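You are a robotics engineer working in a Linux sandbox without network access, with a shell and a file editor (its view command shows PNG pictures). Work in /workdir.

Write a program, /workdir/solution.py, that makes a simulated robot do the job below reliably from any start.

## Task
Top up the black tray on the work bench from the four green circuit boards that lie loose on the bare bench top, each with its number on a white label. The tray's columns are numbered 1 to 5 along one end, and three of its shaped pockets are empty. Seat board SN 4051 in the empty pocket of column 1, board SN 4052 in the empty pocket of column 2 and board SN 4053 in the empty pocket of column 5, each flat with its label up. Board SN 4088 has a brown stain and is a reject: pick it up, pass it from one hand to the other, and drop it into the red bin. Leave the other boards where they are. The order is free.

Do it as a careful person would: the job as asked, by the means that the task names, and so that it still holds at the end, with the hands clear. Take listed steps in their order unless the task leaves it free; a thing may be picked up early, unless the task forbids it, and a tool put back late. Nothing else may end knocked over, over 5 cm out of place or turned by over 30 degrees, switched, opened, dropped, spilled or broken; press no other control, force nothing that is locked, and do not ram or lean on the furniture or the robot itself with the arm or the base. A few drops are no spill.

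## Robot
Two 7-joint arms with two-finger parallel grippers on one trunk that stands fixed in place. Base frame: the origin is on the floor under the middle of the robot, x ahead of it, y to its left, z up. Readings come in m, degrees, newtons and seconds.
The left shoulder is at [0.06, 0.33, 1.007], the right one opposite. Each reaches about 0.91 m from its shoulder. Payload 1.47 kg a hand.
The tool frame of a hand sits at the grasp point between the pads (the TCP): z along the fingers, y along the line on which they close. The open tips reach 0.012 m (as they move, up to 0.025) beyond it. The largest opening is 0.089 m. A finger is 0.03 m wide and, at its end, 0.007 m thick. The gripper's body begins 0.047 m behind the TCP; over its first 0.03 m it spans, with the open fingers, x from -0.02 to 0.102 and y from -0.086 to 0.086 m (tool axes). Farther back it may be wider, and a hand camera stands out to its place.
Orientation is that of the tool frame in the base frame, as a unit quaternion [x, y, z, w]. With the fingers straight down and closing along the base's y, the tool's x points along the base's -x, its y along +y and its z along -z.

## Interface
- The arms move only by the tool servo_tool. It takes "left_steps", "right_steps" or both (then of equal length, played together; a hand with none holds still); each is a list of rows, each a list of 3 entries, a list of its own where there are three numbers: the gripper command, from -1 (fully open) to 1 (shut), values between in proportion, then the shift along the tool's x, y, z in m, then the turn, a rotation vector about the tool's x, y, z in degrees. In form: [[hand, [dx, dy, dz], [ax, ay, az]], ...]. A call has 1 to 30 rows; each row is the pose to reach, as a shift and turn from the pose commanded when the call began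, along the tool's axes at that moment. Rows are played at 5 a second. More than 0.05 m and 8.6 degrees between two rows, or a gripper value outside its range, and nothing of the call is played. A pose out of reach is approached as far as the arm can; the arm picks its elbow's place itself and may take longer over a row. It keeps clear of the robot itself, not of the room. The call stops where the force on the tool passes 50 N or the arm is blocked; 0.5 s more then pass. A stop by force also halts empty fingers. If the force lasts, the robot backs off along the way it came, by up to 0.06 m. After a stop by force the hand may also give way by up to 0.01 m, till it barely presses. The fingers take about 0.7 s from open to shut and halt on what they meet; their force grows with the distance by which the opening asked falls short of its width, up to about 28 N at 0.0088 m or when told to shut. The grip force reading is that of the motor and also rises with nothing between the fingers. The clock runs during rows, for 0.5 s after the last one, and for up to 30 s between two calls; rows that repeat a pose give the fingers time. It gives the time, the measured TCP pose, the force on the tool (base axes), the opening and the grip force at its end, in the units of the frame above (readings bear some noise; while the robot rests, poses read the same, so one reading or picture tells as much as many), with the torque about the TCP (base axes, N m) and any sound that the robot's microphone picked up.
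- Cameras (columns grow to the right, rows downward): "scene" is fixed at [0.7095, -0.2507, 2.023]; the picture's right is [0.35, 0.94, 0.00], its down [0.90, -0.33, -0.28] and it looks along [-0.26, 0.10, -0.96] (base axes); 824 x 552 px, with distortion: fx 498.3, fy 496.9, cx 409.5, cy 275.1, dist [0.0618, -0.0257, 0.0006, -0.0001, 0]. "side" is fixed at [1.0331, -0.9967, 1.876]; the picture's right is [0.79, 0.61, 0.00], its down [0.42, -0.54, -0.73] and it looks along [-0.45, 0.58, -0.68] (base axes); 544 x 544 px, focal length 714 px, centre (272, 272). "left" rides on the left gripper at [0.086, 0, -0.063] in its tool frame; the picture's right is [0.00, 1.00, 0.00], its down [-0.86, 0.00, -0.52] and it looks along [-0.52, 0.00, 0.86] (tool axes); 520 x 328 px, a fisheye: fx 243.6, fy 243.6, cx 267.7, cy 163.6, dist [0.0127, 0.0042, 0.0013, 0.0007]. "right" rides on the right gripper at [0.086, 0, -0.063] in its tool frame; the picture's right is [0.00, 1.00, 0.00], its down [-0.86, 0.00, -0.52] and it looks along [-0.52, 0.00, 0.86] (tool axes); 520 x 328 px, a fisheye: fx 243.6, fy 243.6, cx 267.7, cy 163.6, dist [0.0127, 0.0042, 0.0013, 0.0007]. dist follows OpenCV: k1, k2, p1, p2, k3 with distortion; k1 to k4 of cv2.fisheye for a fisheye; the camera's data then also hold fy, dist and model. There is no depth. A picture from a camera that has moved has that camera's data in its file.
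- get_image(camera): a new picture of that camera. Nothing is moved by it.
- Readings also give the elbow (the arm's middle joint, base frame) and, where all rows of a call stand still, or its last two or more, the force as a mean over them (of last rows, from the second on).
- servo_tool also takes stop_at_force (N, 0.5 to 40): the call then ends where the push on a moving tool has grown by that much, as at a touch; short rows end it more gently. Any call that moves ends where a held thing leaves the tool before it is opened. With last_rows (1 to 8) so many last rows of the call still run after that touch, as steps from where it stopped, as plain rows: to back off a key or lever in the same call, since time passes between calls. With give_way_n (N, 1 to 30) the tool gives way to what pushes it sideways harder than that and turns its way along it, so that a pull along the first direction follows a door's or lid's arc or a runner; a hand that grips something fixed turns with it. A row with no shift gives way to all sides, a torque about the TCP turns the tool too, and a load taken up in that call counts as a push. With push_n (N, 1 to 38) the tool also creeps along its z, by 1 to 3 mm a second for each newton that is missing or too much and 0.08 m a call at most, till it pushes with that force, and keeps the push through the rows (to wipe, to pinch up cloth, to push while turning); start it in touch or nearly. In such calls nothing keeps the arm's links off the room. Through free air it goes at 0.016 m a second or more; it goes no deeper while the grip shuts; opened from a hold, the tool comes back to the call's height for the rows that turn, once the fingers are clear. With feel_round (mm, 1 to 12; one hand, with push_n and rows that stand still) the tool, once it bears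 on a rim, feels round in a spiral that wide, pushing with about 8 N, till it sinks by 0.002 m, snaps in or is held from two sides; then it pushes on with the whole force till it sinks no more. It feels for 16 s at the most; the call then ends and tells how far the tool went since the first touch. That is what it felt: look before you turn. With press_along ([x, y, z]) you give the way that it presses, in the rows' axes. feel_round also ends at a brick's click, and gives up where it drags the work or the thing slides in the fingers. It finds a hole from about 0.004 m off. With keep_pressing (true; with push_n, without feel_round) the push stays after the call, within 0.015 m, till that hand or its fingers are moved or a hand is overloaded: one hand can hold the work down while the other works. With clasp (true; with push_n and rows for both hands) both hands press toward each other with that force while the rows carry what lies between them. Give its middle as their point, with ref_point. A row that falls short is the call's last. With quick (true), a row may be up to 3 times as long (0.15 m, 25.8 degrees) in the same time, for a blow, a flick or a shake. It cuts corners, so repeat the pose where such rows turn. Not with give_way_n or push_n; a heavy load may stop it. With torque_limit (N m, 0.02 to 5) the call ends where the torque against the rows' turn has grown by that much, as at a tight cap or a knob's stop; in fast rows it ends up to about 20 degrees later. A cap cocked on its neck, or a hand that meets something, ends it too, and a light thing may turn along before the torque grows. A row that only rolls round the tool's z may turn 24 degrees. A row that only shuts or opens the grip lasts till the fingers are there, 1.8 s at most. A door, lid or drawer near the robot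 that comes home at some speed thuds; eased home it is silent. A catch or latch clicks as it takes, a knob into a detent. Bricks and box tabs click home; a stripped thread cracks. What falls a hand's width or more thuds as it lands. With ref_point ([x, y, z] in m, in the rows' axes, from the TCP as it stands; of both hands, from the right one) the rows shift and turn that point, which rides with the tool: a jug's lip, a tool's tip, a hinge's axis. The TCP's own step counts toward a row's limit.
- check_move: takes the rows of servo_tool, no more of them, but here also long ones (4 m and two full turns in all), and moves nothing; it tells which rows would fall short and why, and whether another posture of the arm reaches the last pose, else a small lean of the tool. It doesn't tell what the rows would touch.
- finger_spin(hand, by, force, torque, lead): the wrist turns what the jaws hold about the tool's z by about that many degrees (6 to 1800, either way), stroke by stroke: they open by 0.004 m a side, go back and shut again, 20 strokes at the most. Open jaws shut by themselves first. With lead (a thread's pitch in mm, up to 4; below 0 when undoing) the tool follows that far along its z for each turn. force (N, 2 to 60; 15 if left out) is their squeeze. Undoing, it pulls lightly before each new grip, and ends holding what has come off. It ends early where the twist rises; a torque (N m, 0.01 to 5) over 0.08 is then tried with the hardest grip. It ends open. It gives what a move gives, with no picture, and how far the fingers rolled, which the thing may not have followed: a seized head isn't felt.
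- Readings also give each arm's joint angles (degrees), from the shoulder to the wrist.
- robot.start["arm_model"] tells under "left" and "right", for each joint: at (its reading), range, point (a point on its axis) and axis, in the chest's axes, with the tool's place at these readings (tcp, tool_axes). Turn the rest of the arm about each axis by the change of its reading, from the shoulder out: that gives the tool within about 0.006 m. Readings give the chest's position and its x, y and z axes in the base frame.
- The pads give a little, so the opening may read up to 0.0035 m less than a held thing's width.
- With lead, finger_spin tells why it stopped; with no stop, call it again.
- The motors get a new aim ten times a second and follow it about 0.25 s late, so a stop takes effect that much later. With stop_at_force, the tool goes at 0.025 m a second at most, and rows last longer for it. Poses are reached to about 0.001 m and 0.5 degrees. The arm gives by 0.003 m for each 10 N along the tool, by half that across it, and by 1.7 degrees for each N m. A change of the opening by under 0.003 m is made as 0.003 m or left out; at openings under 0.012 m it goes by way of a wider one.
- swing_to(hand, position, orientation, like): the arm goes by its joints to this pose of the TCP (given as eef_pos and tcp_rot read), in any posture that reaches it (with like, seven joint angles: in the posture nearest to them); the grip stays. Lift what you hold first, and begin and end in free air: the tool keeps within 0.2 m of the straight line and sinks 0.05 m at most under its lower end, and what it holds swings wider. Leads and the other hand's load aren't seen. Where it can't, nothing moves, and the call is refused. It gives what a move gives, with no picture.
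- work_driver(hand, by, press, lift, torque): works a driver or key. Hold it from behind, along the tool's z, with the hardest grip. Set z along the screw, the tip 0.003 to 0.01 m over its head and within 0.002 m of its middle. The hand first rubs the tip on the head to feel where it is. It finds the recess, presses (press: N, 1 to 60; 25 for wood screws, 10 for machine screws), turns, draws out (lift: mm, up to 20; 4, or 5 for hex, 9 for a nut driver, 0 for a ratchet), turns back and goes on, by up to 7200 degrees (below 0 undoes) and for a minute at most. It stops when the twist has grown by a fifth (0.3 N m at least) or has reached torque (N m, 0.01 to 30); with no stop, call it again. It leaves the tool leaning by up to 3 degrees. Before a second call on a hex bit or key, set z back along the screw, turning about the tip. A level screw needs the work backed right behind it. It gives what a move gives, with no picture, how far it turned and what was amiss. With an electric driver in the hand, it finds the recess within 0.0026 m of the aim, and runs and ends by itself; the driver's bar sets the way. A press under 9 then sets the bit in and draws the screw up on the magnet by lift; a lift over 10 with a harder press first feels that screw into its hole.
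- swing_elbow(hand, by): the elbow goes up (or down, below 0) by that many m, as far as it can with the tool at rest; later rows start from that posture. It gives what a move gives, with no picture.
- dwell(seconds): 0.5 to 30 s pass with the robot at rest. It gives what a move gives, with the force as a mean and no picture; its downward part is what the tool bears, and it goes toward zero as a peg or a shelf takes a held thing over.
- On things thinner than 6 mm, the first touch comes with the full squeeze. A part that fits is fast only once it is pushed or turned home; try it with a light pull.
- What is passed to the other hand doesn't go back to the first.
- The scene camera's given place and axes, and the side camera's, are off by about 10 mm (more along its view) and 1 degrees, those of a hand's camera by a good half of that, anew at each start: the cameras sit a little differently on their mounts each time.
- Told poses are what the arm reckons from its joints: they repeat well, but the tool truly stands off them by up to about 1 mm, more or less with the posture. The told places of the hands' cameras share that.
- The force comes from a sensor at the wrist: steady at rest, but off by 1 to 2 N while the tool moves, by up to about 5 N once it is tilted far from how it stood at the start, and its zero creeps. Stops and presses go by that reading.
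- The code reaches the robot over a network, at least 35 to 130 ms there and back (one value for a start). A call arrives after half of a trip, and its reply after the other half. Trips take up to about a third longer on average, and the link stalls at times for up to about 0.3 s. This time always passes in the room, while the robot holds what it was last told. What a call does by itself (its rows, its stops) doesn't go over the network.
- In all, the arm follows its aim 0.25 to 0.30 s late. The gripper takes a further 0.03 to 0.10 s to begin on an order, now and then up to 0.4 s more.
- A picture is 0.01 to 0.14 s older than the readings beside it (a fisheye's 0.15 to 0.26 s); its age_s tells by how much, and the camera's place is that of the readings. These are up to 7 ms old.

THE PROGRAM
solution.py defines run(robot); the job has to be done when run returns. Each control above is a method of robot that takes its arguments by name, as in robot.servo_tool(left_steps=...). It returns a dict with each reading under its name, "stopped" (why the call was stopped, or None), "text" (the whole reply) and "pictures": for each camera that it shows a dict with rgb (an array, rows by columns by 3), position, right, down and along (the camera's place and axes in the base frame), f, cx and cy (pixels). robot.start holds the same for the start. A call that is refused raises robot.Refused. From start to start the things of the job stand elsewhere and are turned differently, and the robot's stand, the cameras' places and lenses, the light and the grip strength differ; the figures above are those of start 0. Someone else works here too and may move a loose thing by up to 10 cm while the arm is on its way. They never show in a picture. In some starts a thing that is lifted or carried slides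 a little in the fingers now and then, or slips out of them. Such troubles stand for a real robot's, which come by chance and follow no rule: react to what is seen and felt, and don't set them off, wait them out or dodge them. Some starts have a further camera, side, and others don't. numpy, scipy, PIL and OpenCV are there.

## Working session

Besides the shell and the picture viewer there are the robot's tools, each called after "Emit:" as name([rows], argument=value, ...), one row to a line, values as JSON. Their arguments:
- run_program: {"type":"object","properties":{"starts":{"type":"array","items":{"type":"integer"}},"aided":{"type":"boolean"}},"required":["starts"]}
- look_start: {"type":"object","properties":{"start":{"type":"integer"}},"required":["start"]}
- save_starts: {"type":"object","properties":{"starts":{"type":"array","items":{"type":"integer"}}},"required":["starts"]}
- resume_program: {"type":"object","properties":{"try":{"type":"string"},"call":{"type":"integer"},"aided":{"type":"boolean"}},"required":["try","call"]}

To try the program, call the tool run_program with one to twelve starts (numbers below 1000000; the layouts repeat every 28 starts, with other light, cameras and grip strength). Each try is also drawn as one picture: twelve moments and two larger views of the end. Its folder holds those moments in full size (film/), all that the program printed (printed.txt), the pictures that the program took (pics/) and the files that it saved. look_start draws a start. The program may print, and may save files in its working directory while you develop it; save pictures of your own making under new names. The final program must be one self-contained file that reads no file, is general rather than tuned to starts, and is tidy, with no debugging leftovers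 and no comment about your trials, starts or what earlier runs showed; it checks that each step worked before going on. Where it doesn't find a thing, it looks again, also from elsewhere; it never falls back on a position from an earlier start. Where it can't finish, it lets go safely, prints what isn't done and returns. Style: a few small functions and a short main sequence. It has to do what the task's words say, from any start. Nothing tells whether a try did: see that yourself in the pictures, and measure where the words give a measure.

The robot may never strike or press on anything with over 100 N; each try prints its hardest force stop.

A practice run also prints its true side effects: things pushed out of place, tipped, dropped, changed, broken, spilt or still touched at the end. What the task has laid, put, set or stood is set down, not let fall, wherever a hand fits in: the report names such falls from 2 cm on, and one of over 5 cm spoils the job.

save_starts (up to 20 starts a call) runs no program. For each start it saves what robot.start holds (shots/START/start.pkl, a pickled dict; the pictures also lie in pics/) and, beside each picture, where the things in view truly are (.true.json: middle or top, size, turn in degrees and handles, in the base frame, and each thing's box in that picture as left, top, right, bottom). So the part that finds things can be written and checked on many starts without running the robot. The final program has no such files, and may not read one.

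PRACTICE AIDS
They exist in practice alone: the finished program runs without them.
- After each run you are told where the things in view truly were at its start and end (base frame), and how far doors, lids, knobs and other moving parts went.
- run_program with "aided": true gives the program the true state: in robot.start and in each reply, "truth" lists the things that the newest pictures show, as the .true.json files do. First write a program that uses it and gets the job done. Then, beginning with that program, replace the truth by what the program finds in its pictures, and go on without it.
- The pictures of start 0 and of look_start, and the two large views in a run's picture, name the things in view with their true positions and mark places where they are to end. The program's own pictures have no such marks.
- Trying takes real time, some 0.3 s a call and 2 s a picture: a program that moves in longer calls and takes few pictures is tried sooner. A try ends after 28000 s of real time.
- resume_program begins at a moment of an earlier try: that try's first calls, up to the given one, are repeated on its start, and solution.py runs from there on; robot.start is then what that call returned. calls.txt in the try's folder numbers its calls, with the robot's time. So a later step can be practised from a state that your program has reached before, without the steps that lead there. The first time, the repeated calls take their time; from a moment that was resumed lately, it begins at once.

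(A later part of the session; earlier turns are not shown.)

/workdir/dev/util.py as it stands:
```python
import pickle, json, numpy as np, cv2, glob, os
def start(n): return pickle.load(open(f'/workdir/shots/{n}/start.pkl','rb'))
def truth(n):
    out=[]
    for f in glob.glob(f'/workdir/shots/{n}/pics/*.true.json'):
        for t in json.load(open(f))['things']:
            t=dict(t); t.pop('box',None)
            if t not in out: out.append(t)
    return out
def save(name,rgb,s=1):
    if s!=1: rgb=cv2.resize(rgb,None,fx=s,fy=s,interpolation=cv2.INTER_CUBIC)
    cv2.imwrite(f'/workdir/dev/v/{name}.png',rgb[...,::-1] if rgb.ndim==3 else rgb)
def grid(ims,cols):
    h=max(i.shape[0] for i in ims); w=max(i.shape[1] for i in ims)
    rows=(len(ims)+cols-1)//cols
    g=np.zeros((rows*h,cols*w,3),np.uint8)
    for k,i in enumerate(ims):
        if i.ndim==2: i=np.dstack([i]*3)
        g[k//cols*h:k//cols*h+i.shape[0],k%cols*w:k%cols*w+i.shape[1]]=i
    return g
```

View /workdir/dev/v/a.png

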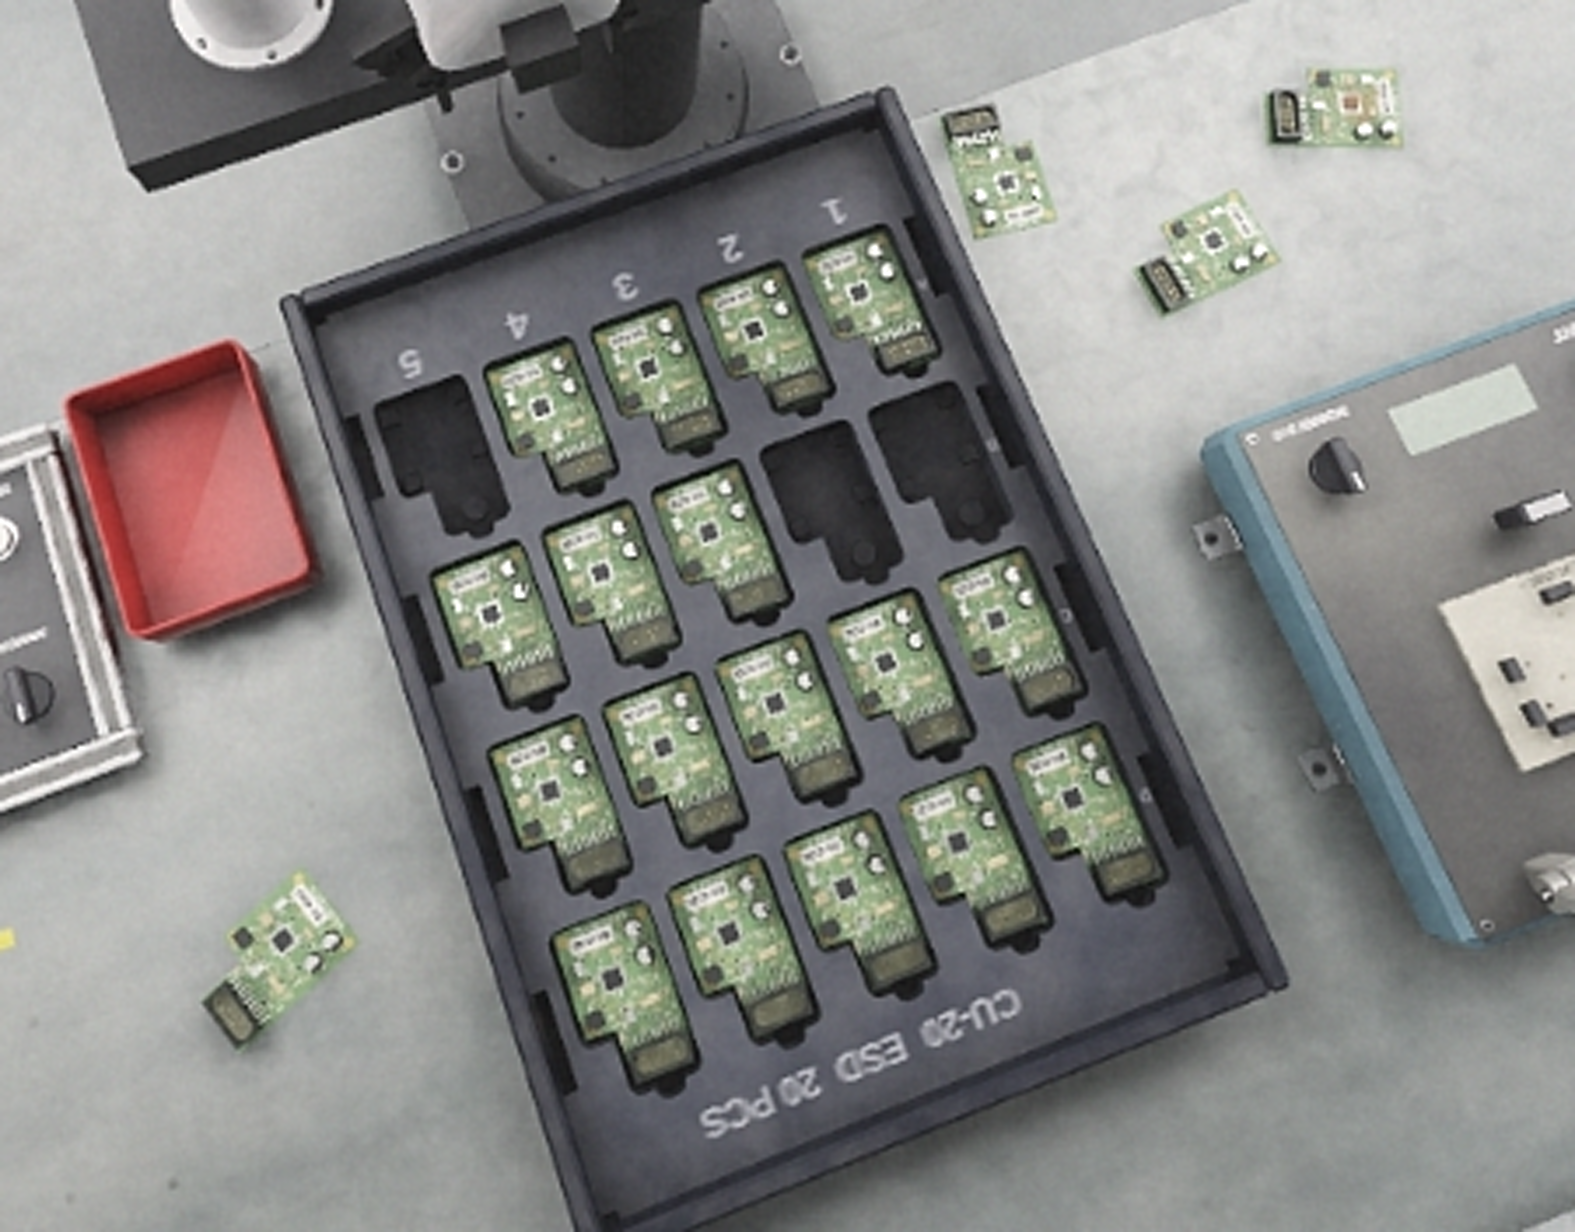

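View /workdir/dev/v/sc0.png

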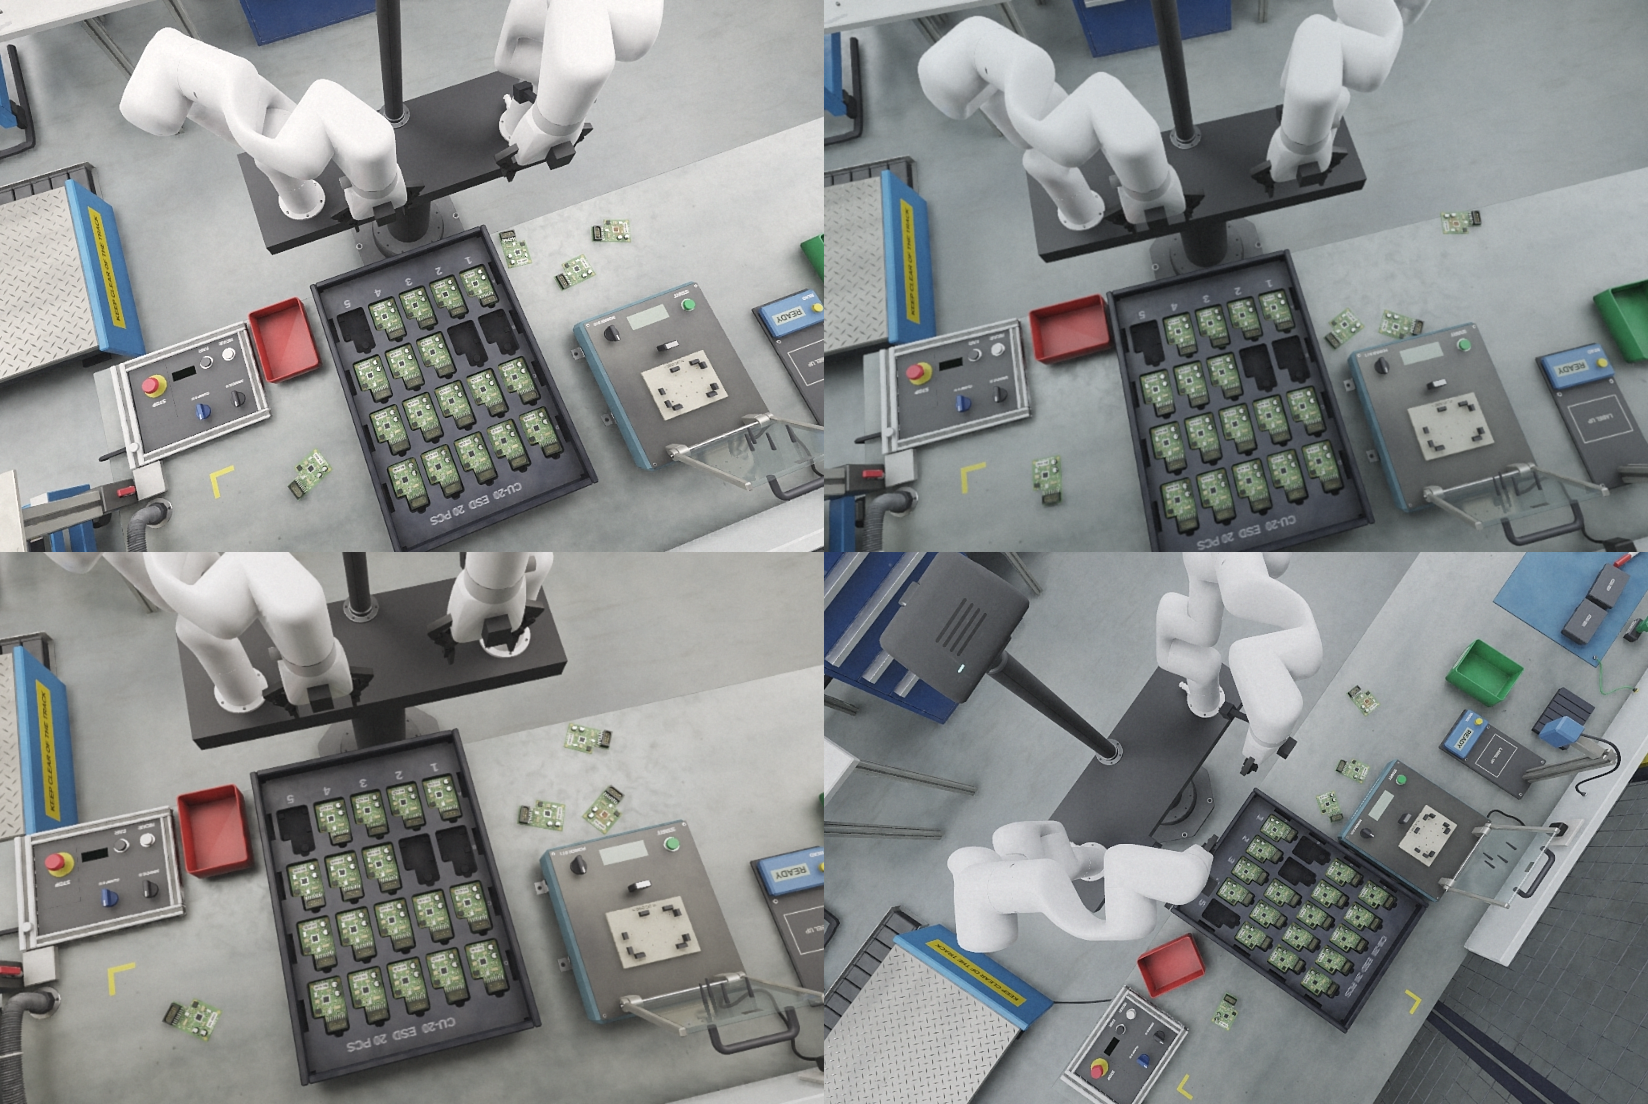

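View /workdir/dev/v/sc5.png

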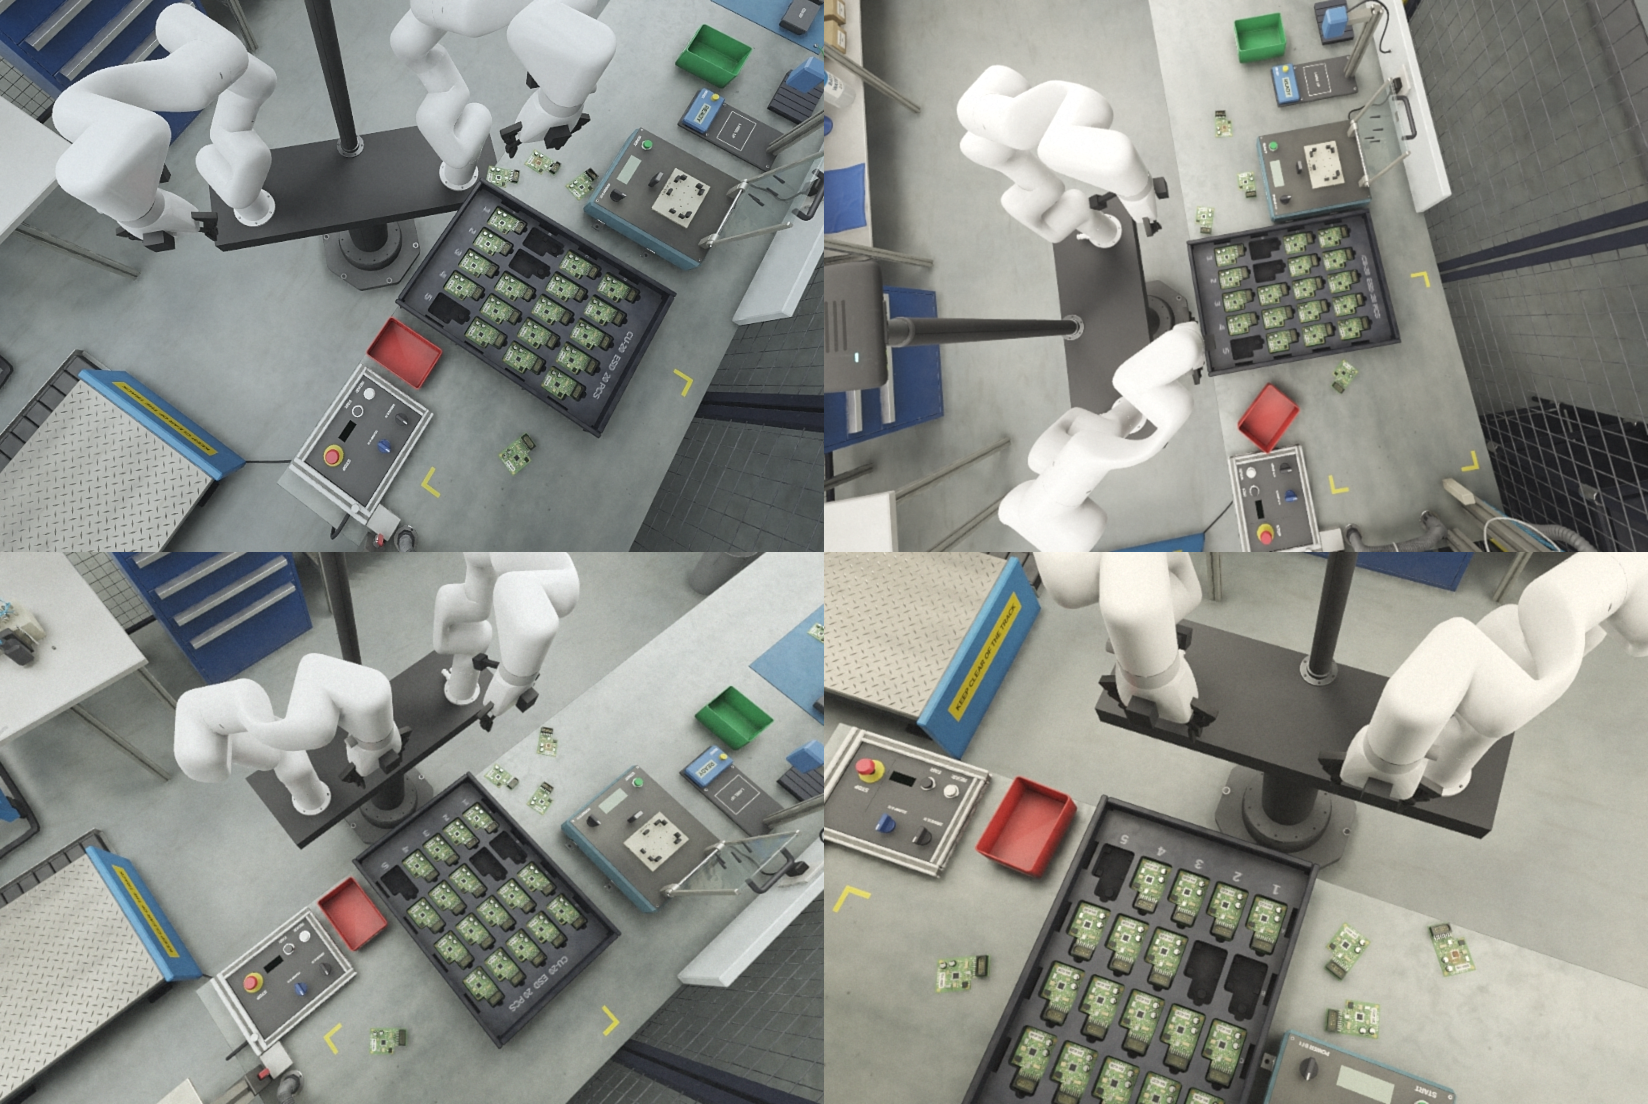

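```bash
cd /workdir/dev; python3 -c "
from util import *
ns=[4,5,6,7,8,9,10,11,12,13,14,15,16,17,18,19,24,25,26,27]
save('all',grid([cv2.resize(start(n)['pictures']['scene']['rgb'],None,fx=0.6,fy=0.6,interpolation=cv2.INTER_AREA) for n in ns],4))
"
```

```text
(no output)
```

View /workdir/dev/v/all.png

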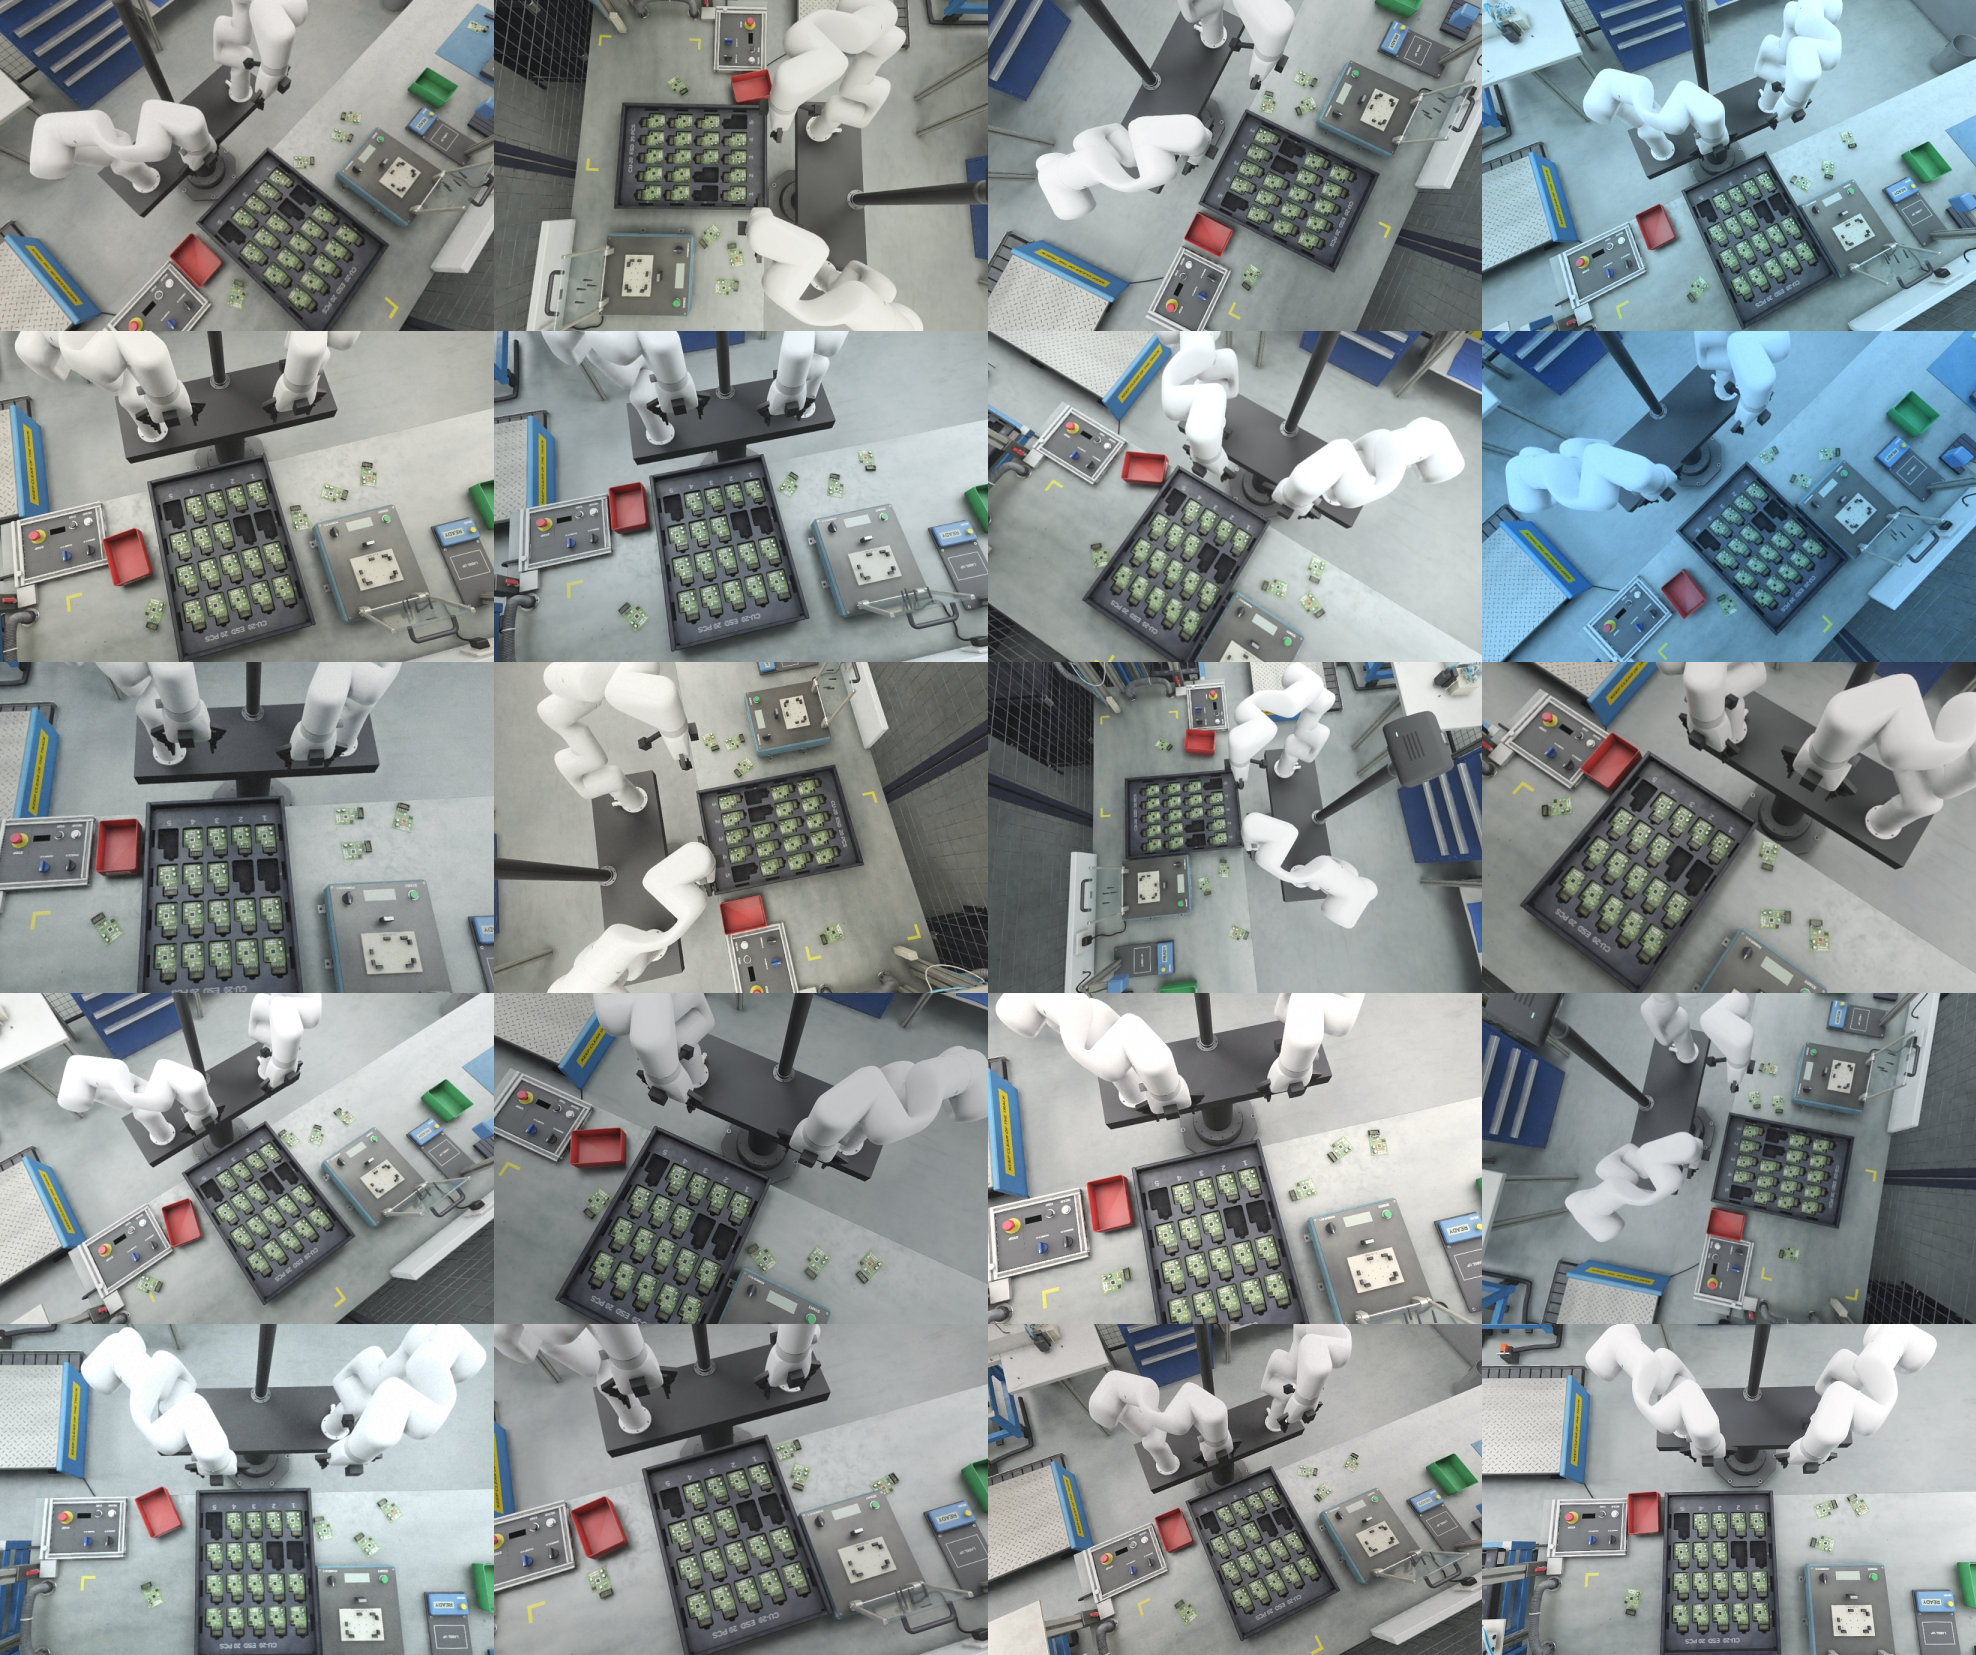

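```bash
cd /workdir; cat > dev/base.py <<'E'
import numpy as np, cv2, pickle, time
from scipy.spatial.transform import Rotation as Rot

def down(yaw):
    """Fingers down, tool x along heading yaw (rad)."""
    c, s = np.cos(yaw), np.sin(yaw)
    return np.array([[c, s, 0], [s, -c, 0], [0, 0, -1.0]])

class X:
    def __init__(s, robot):
        s.r = robot; s.last = robot.start; s.grip = {'left': -1., 'right': -1.}; s.log = []
    def pose(s, h):
        return np.array(s.last[h + '_eef_pos']), Rot.from_quat(s.last[h + '_tcp_rot']).as_matrix()
    def rows(s, h, p, R, g=None, step=0.04, turn=8):
        p0, R0 = s.pose(h)
        R = R0 if R is None else R
        d = R0.T @ (np.array(p) - p0); a = Rot.from_matrix(R0.T @ R).as_rotvec(degrees=True)
        n = int(max(1, np.ceil(np.linalg.norm(d) / step), np.ceil(np.linalg.norm(a) / turn)))
        if g is not None: s.grip[h] = g
        return [[s.grip[h], (d * k / n).tolist(), (a * k / n).tolist()] for k in range(1, n + 1)]
    def go(s, h, p, R=None, g=None, step=0.04, **kw):
        rows = s.rows(h, p, R, g, step)
        s.last = s.r.servo_tool(**{h + '_steps': rows[:30]}, **kw)
        q, Q = s.pose(h)
        print(h, 'go', np.round(p, 4), '->', q, 'aerr', None if R is None else round(np.degrees(Rot.from_matrix(Q.T @ R).magnitude()), 2), s.last['stopped'], s.last[h + '_contact_force'], s.last[h + '_opening'], s.last[h + '_joint angles'], s.last['time_s'])
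        return s.last
    def pic(s, c, tag=''):
        r = s.r.get_image(camera=c)
        s.log.append((tag, c, r))
        return r
    def dump(s):
        pickle.dump(s.log, open('log.pkl', 'wb'))
E
cat dev/base.py > solution.py; cat >> solution.py <<'E'

def run(robot):
    x = X(robot)
    print(robot.start.keys())
    h = 'left'
    tilt = Rot.from_euler('y', 31, degrees=True).as_matrix()
    def look(pt, dist, yaw=np.pi, t=1.0, tag=''):
        R = down(yaw) @ Rot.from_euler('y', 31 * t, degrees=True).as_matrix()
        ax = R @ np.array([-0.52, 0, 0.856])
        p = np.array(pt) - ax * dist - R @ np.array([0.086, 0, -0.063])
        x.go(h, p, R); x.go(h, p, R)
        r = x.pic(h, tag)
        return r
    r = look([0.533, 0.225, 0.885], 0.25, tag='b1far'); print(r['text']); print(r.keys()); print(x.last.keys(), x.last['text'])
    look([0.533, 0.225, 0.885], 0.13, tag='b1')
    look([0.469, 0.354, 0.885], 0.13, tag='b0')
    look([0.469, 0.354, 0.885], 0.15, t=0, tag='b0t')
    look([0.533, 0.225, 0.885], 0.15, t=0, tag='b1t')
    look([0.533, 0.225, 0.885], 0.25, tag='b1far')
    look([0.43, 0.122, 0.885], 0.20, tag='b2')
    look([0.61, -0.04, 0.915], 0.22, tag='pfar')
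    look([0.61, -0.04, 0.915], 0.14, tag='p')
    look([0.61, -0.04, 0.915], 0.15, t=0, tag='pt')
    look([0.61, -0.04, 0.915], 0.15, t=0, yaw=np.pi/2+0.3, tag='pt2')
    look([0.61, -0.04, 0.915], 0.25, t=0, tag='pt3')
    x.go(h, [0.47, 0.48, 1.1], down(np.pi))
    for g in (-1, -0.5, 0, 0.25, 0.5, 0.75, 1):
        x.go(h, [0.47, 0.48, 0.92], down(np.pi), g=g)
        x.go(h, [0.47, 0.48, 0.92], down(np.pi), g=g)
        x.go(h, [0.47, 0.48, 0.885], down(np.pi), step=0.002, stop_at_force=3)
        print(x.last['text'])
        x.pic(h, f'touch{g}')
        if g in (-1, 0): x.pic('side', f'touch{g}')
        x.go(h, [0.47, 0.48, 0.92], down(np.pi))
    x.dump()
E
```

```text
(no output)
```

Emit:
run_program(starts=[0], aided=true)

```text
start 0: the program ran to its end; ended at 77 s after 74 calls; force stops 0; side effects: none; picture: runs/003_start0/film.png
truly, at the start (base frame, m): circuit board middle [0.469, 0.354, 0.887], turned 158.0 degrees; rework bin middle [0.46, -0.452, 0.91], turned 180.0 degrees; circuit board middle [0.533, 0.225, 0.887], turned -175.0 degrees; station tray pocket B1 top [0.61, -0.005, 0.911], turned -90.0 degrees; circuit board middle [0.43, 0.122, 0.887], turned 83.0 degrees; station tray pocket B2 top [0.61, -0.079, 0.911], turned -90.0 degrees; circuit board middle [0.742, -0.493, 0.887], turned -159.0 degrees; station tray pocket A5 top [0.498, -0.299, 0.911], turned -90.0 degrees; circuit board middle [0.498, -0.152, 0.918], turned -91.0 degrees; circuit board middle [0.498, -0.225, 0.918], turned -90.0 degrees; circuit board middle [0.498, -0.078, 0.918], turned -91.0 degrees; circuit board middle [0.498, -0.005, 0.918], turned -90.0 degrees; circuit board middle [0.61, -0.153, 0.918], turned -90.0 degrees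; circuit board middle [0.61, -0.225, 0.918], turned -90.0 degrees; circuit board middle [0.61, -0.299, 0.918], turned -89.0 degrees; station tray middle [0.66, -0.152, 0.917], turned -90.0 degrees
truly, at the end (base frame, m): circuit board middle [0.469, 0.354, 0.887], turned 158.0 degrees; rework bin middle [0.46, -0.452, 0.91], turned 180.0 degrees; circuit board middle [0.533, 0.225, 0.887], turned -175.0 degrees; station tray pocket B1 top [0.61, -0.005, 0.911], turned -90.0 degrees; circuit board middle [0.43, 0.122, 0.887], turned 83.0 degrees; station tray pocket B2 top [0.61, -0.079, 0.911], turned -90.0 degrees; circuit board middle [0.742, -0.493, 0.887], turned -159.0 degrees; station tray pocket A5 top [0.498, -0.299, 0.911], turned -90.0 degrees; green start button middle [0.695, 0.39, 0.961], slid to -0.0 (shut 0.0, open 0.004); circuit board middle [0.498, -0.152, 0.918], turned -91.0 degrees; circuit board middle [0.498, -0.225, 0.918], turned -90.0 degrees; circuit board middle [0.498, -0.078, 0.918], turned -91.0 degrees; circuit board middle [0.498, -0.005, 0.918], turned -90.0 degrees; tester power switch middle [0.697, 0.21, 0.966], turned to 0.0 degrees (shut 0.0, open 90.0); circuit board middle [0.61, -0.153, 0.918], turned -90.0 degrees; circuit board middle [0.61, -0.225, 0.918], turned -90.0 degrees
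truly, parts that move: tester power switch turns from 0 (shut) to 90 (open) degrees: 0 at the start, 0 to 0 on the way, 0 at the end; green start button slides from 0 (shut) to 4 (open) mm: -0 at the start, -0 to -0 on the way, -0 at the end
 113.9, -147.2]
left_elbow: [0.1059, 0.6242, 1.0021]
right_eef_pos: [0.3496, -0.1769, 1.1572]
right_tcp_rot: [0.001, 1.0, 0.0, 0.0]
right_contact_force: [0.0, -0.4, 0.4]
right_ft_torque: [0.05, 0.0, 0.0]
right_opening: 0.0888
right_grasp_force: 0.0
right_joint angles: [65.4, -30.1, -25.0, 110.1, -12.3, 97.4, -138.1]
right_elbow: [0.0361, -0.4351, 1.284]
left joints allow a turn about the tool's z of: [20.0, -330.0]
chest position: [-0.0001, 0.0001, 1.0071]
chest axes: [[1.0, 0.0, 0.0], [0.0, 1.0, 0.0], [0.0, 0.0, 1.0]]
stopped in row 10 (left hand): the force on the tool changed by as much as was asked; the commanded pose now lies on the row's line, as far along as the tool got
left go [0.47 0.48 0.92] -> [0.4701 0.4805 0.9203] aerr 0.23 None [0.6, 0.7, 0.0] 0.0108 [-89.7, 93.8, 116.6, 121.0, -78.9, 114.5, -147.1] 71.7
left go [0.47 0.48 0.92] -> [0.4699 0.4792 0.9201] aerr 0.16 None [0.2, -0.1, 0.1] 0.0 [-89.7, 93.7, 116.5, 121.4, -79.0, 114.4, -146.9] 73.0
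left go [0.47 0.48 0.92] -> [0.4702 0.4802 0.9191] aerr 0.16 None [0.3, 0.0, 0.0] 0.0 [-89.8, 93.8, 116.4, 121.3, -79.2, 114.4, -147.1] 73.8
left go [0.47  0.48  0.885] -> [0.4701 0.4799 0.904 ] aerr 0.11 stopped in row 10 (left hand): the force on the tool changed by as much as was asked; the commanded pose now lies on the row's line, as far along as the tool got [0.3, -0.2, 0.2] 0.0 [-90.8, 94.8, 114.5, 122.6, -80.6, 113.1, -147.3] 76.4
time_s: 76.4
left_eef_pos: [0.4701, 0.4799, 0.904]
left_tcp_rot: [0.0, 1.0, 0.0, 0.001]
left_contact_force: [0.3, -0.2, 0.2]
left_ft_torque: [-0.02, 0.05, 0.02]
left_opening: 0.0
left_grasp_force: 23.2
left_joint angles: [-90.8, 94.8, 114.5, 122.6, -80.6, 113.1, -147.3]
left_elbow: [0.1042, 0.6239, 1.0039]
right_eef_pos: [0.3496, -0.177, 1.1572]
right_tcp_rot: [0.001, 1.0, 0.0, 0.0]
right_contact_force: [0.2, -0.1, 0.3]
right_ft_torque: [0.02, 0.03, 0.0]
right_opening: 0.0888
right_grasp_force: 0.0
right_joint angles: [65.4, -30.1, -25.0, 110.1, -12.3, 97.4, -138.1]
right_elbow: [0.0361, -0.4351, 1.284]
left joints allow a turn about the tool's z of: [20.0, -330.0]
chest position: [-0.0001, 0.0001, 1.0071]
chest axes: [[1.0, 0.0, 0.0], [0.0, 1.0, 0.0], [0.0, 0.0, 1.0]]
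stopped in row 10 (left hand): the force on the tool changed by as much as was asked; the commanded pose now lies on the row's line, as far along as the tool got
left go [0.47 0.48 0.92] -> [0.4695 0.4801 0.9196] aerr 0.41 None [0.4, 0.4, -0.2] 0.0 [-89.8, 92.9, 116.1, 120.9, -78.4, 114.2, -147.1] 77.3
```

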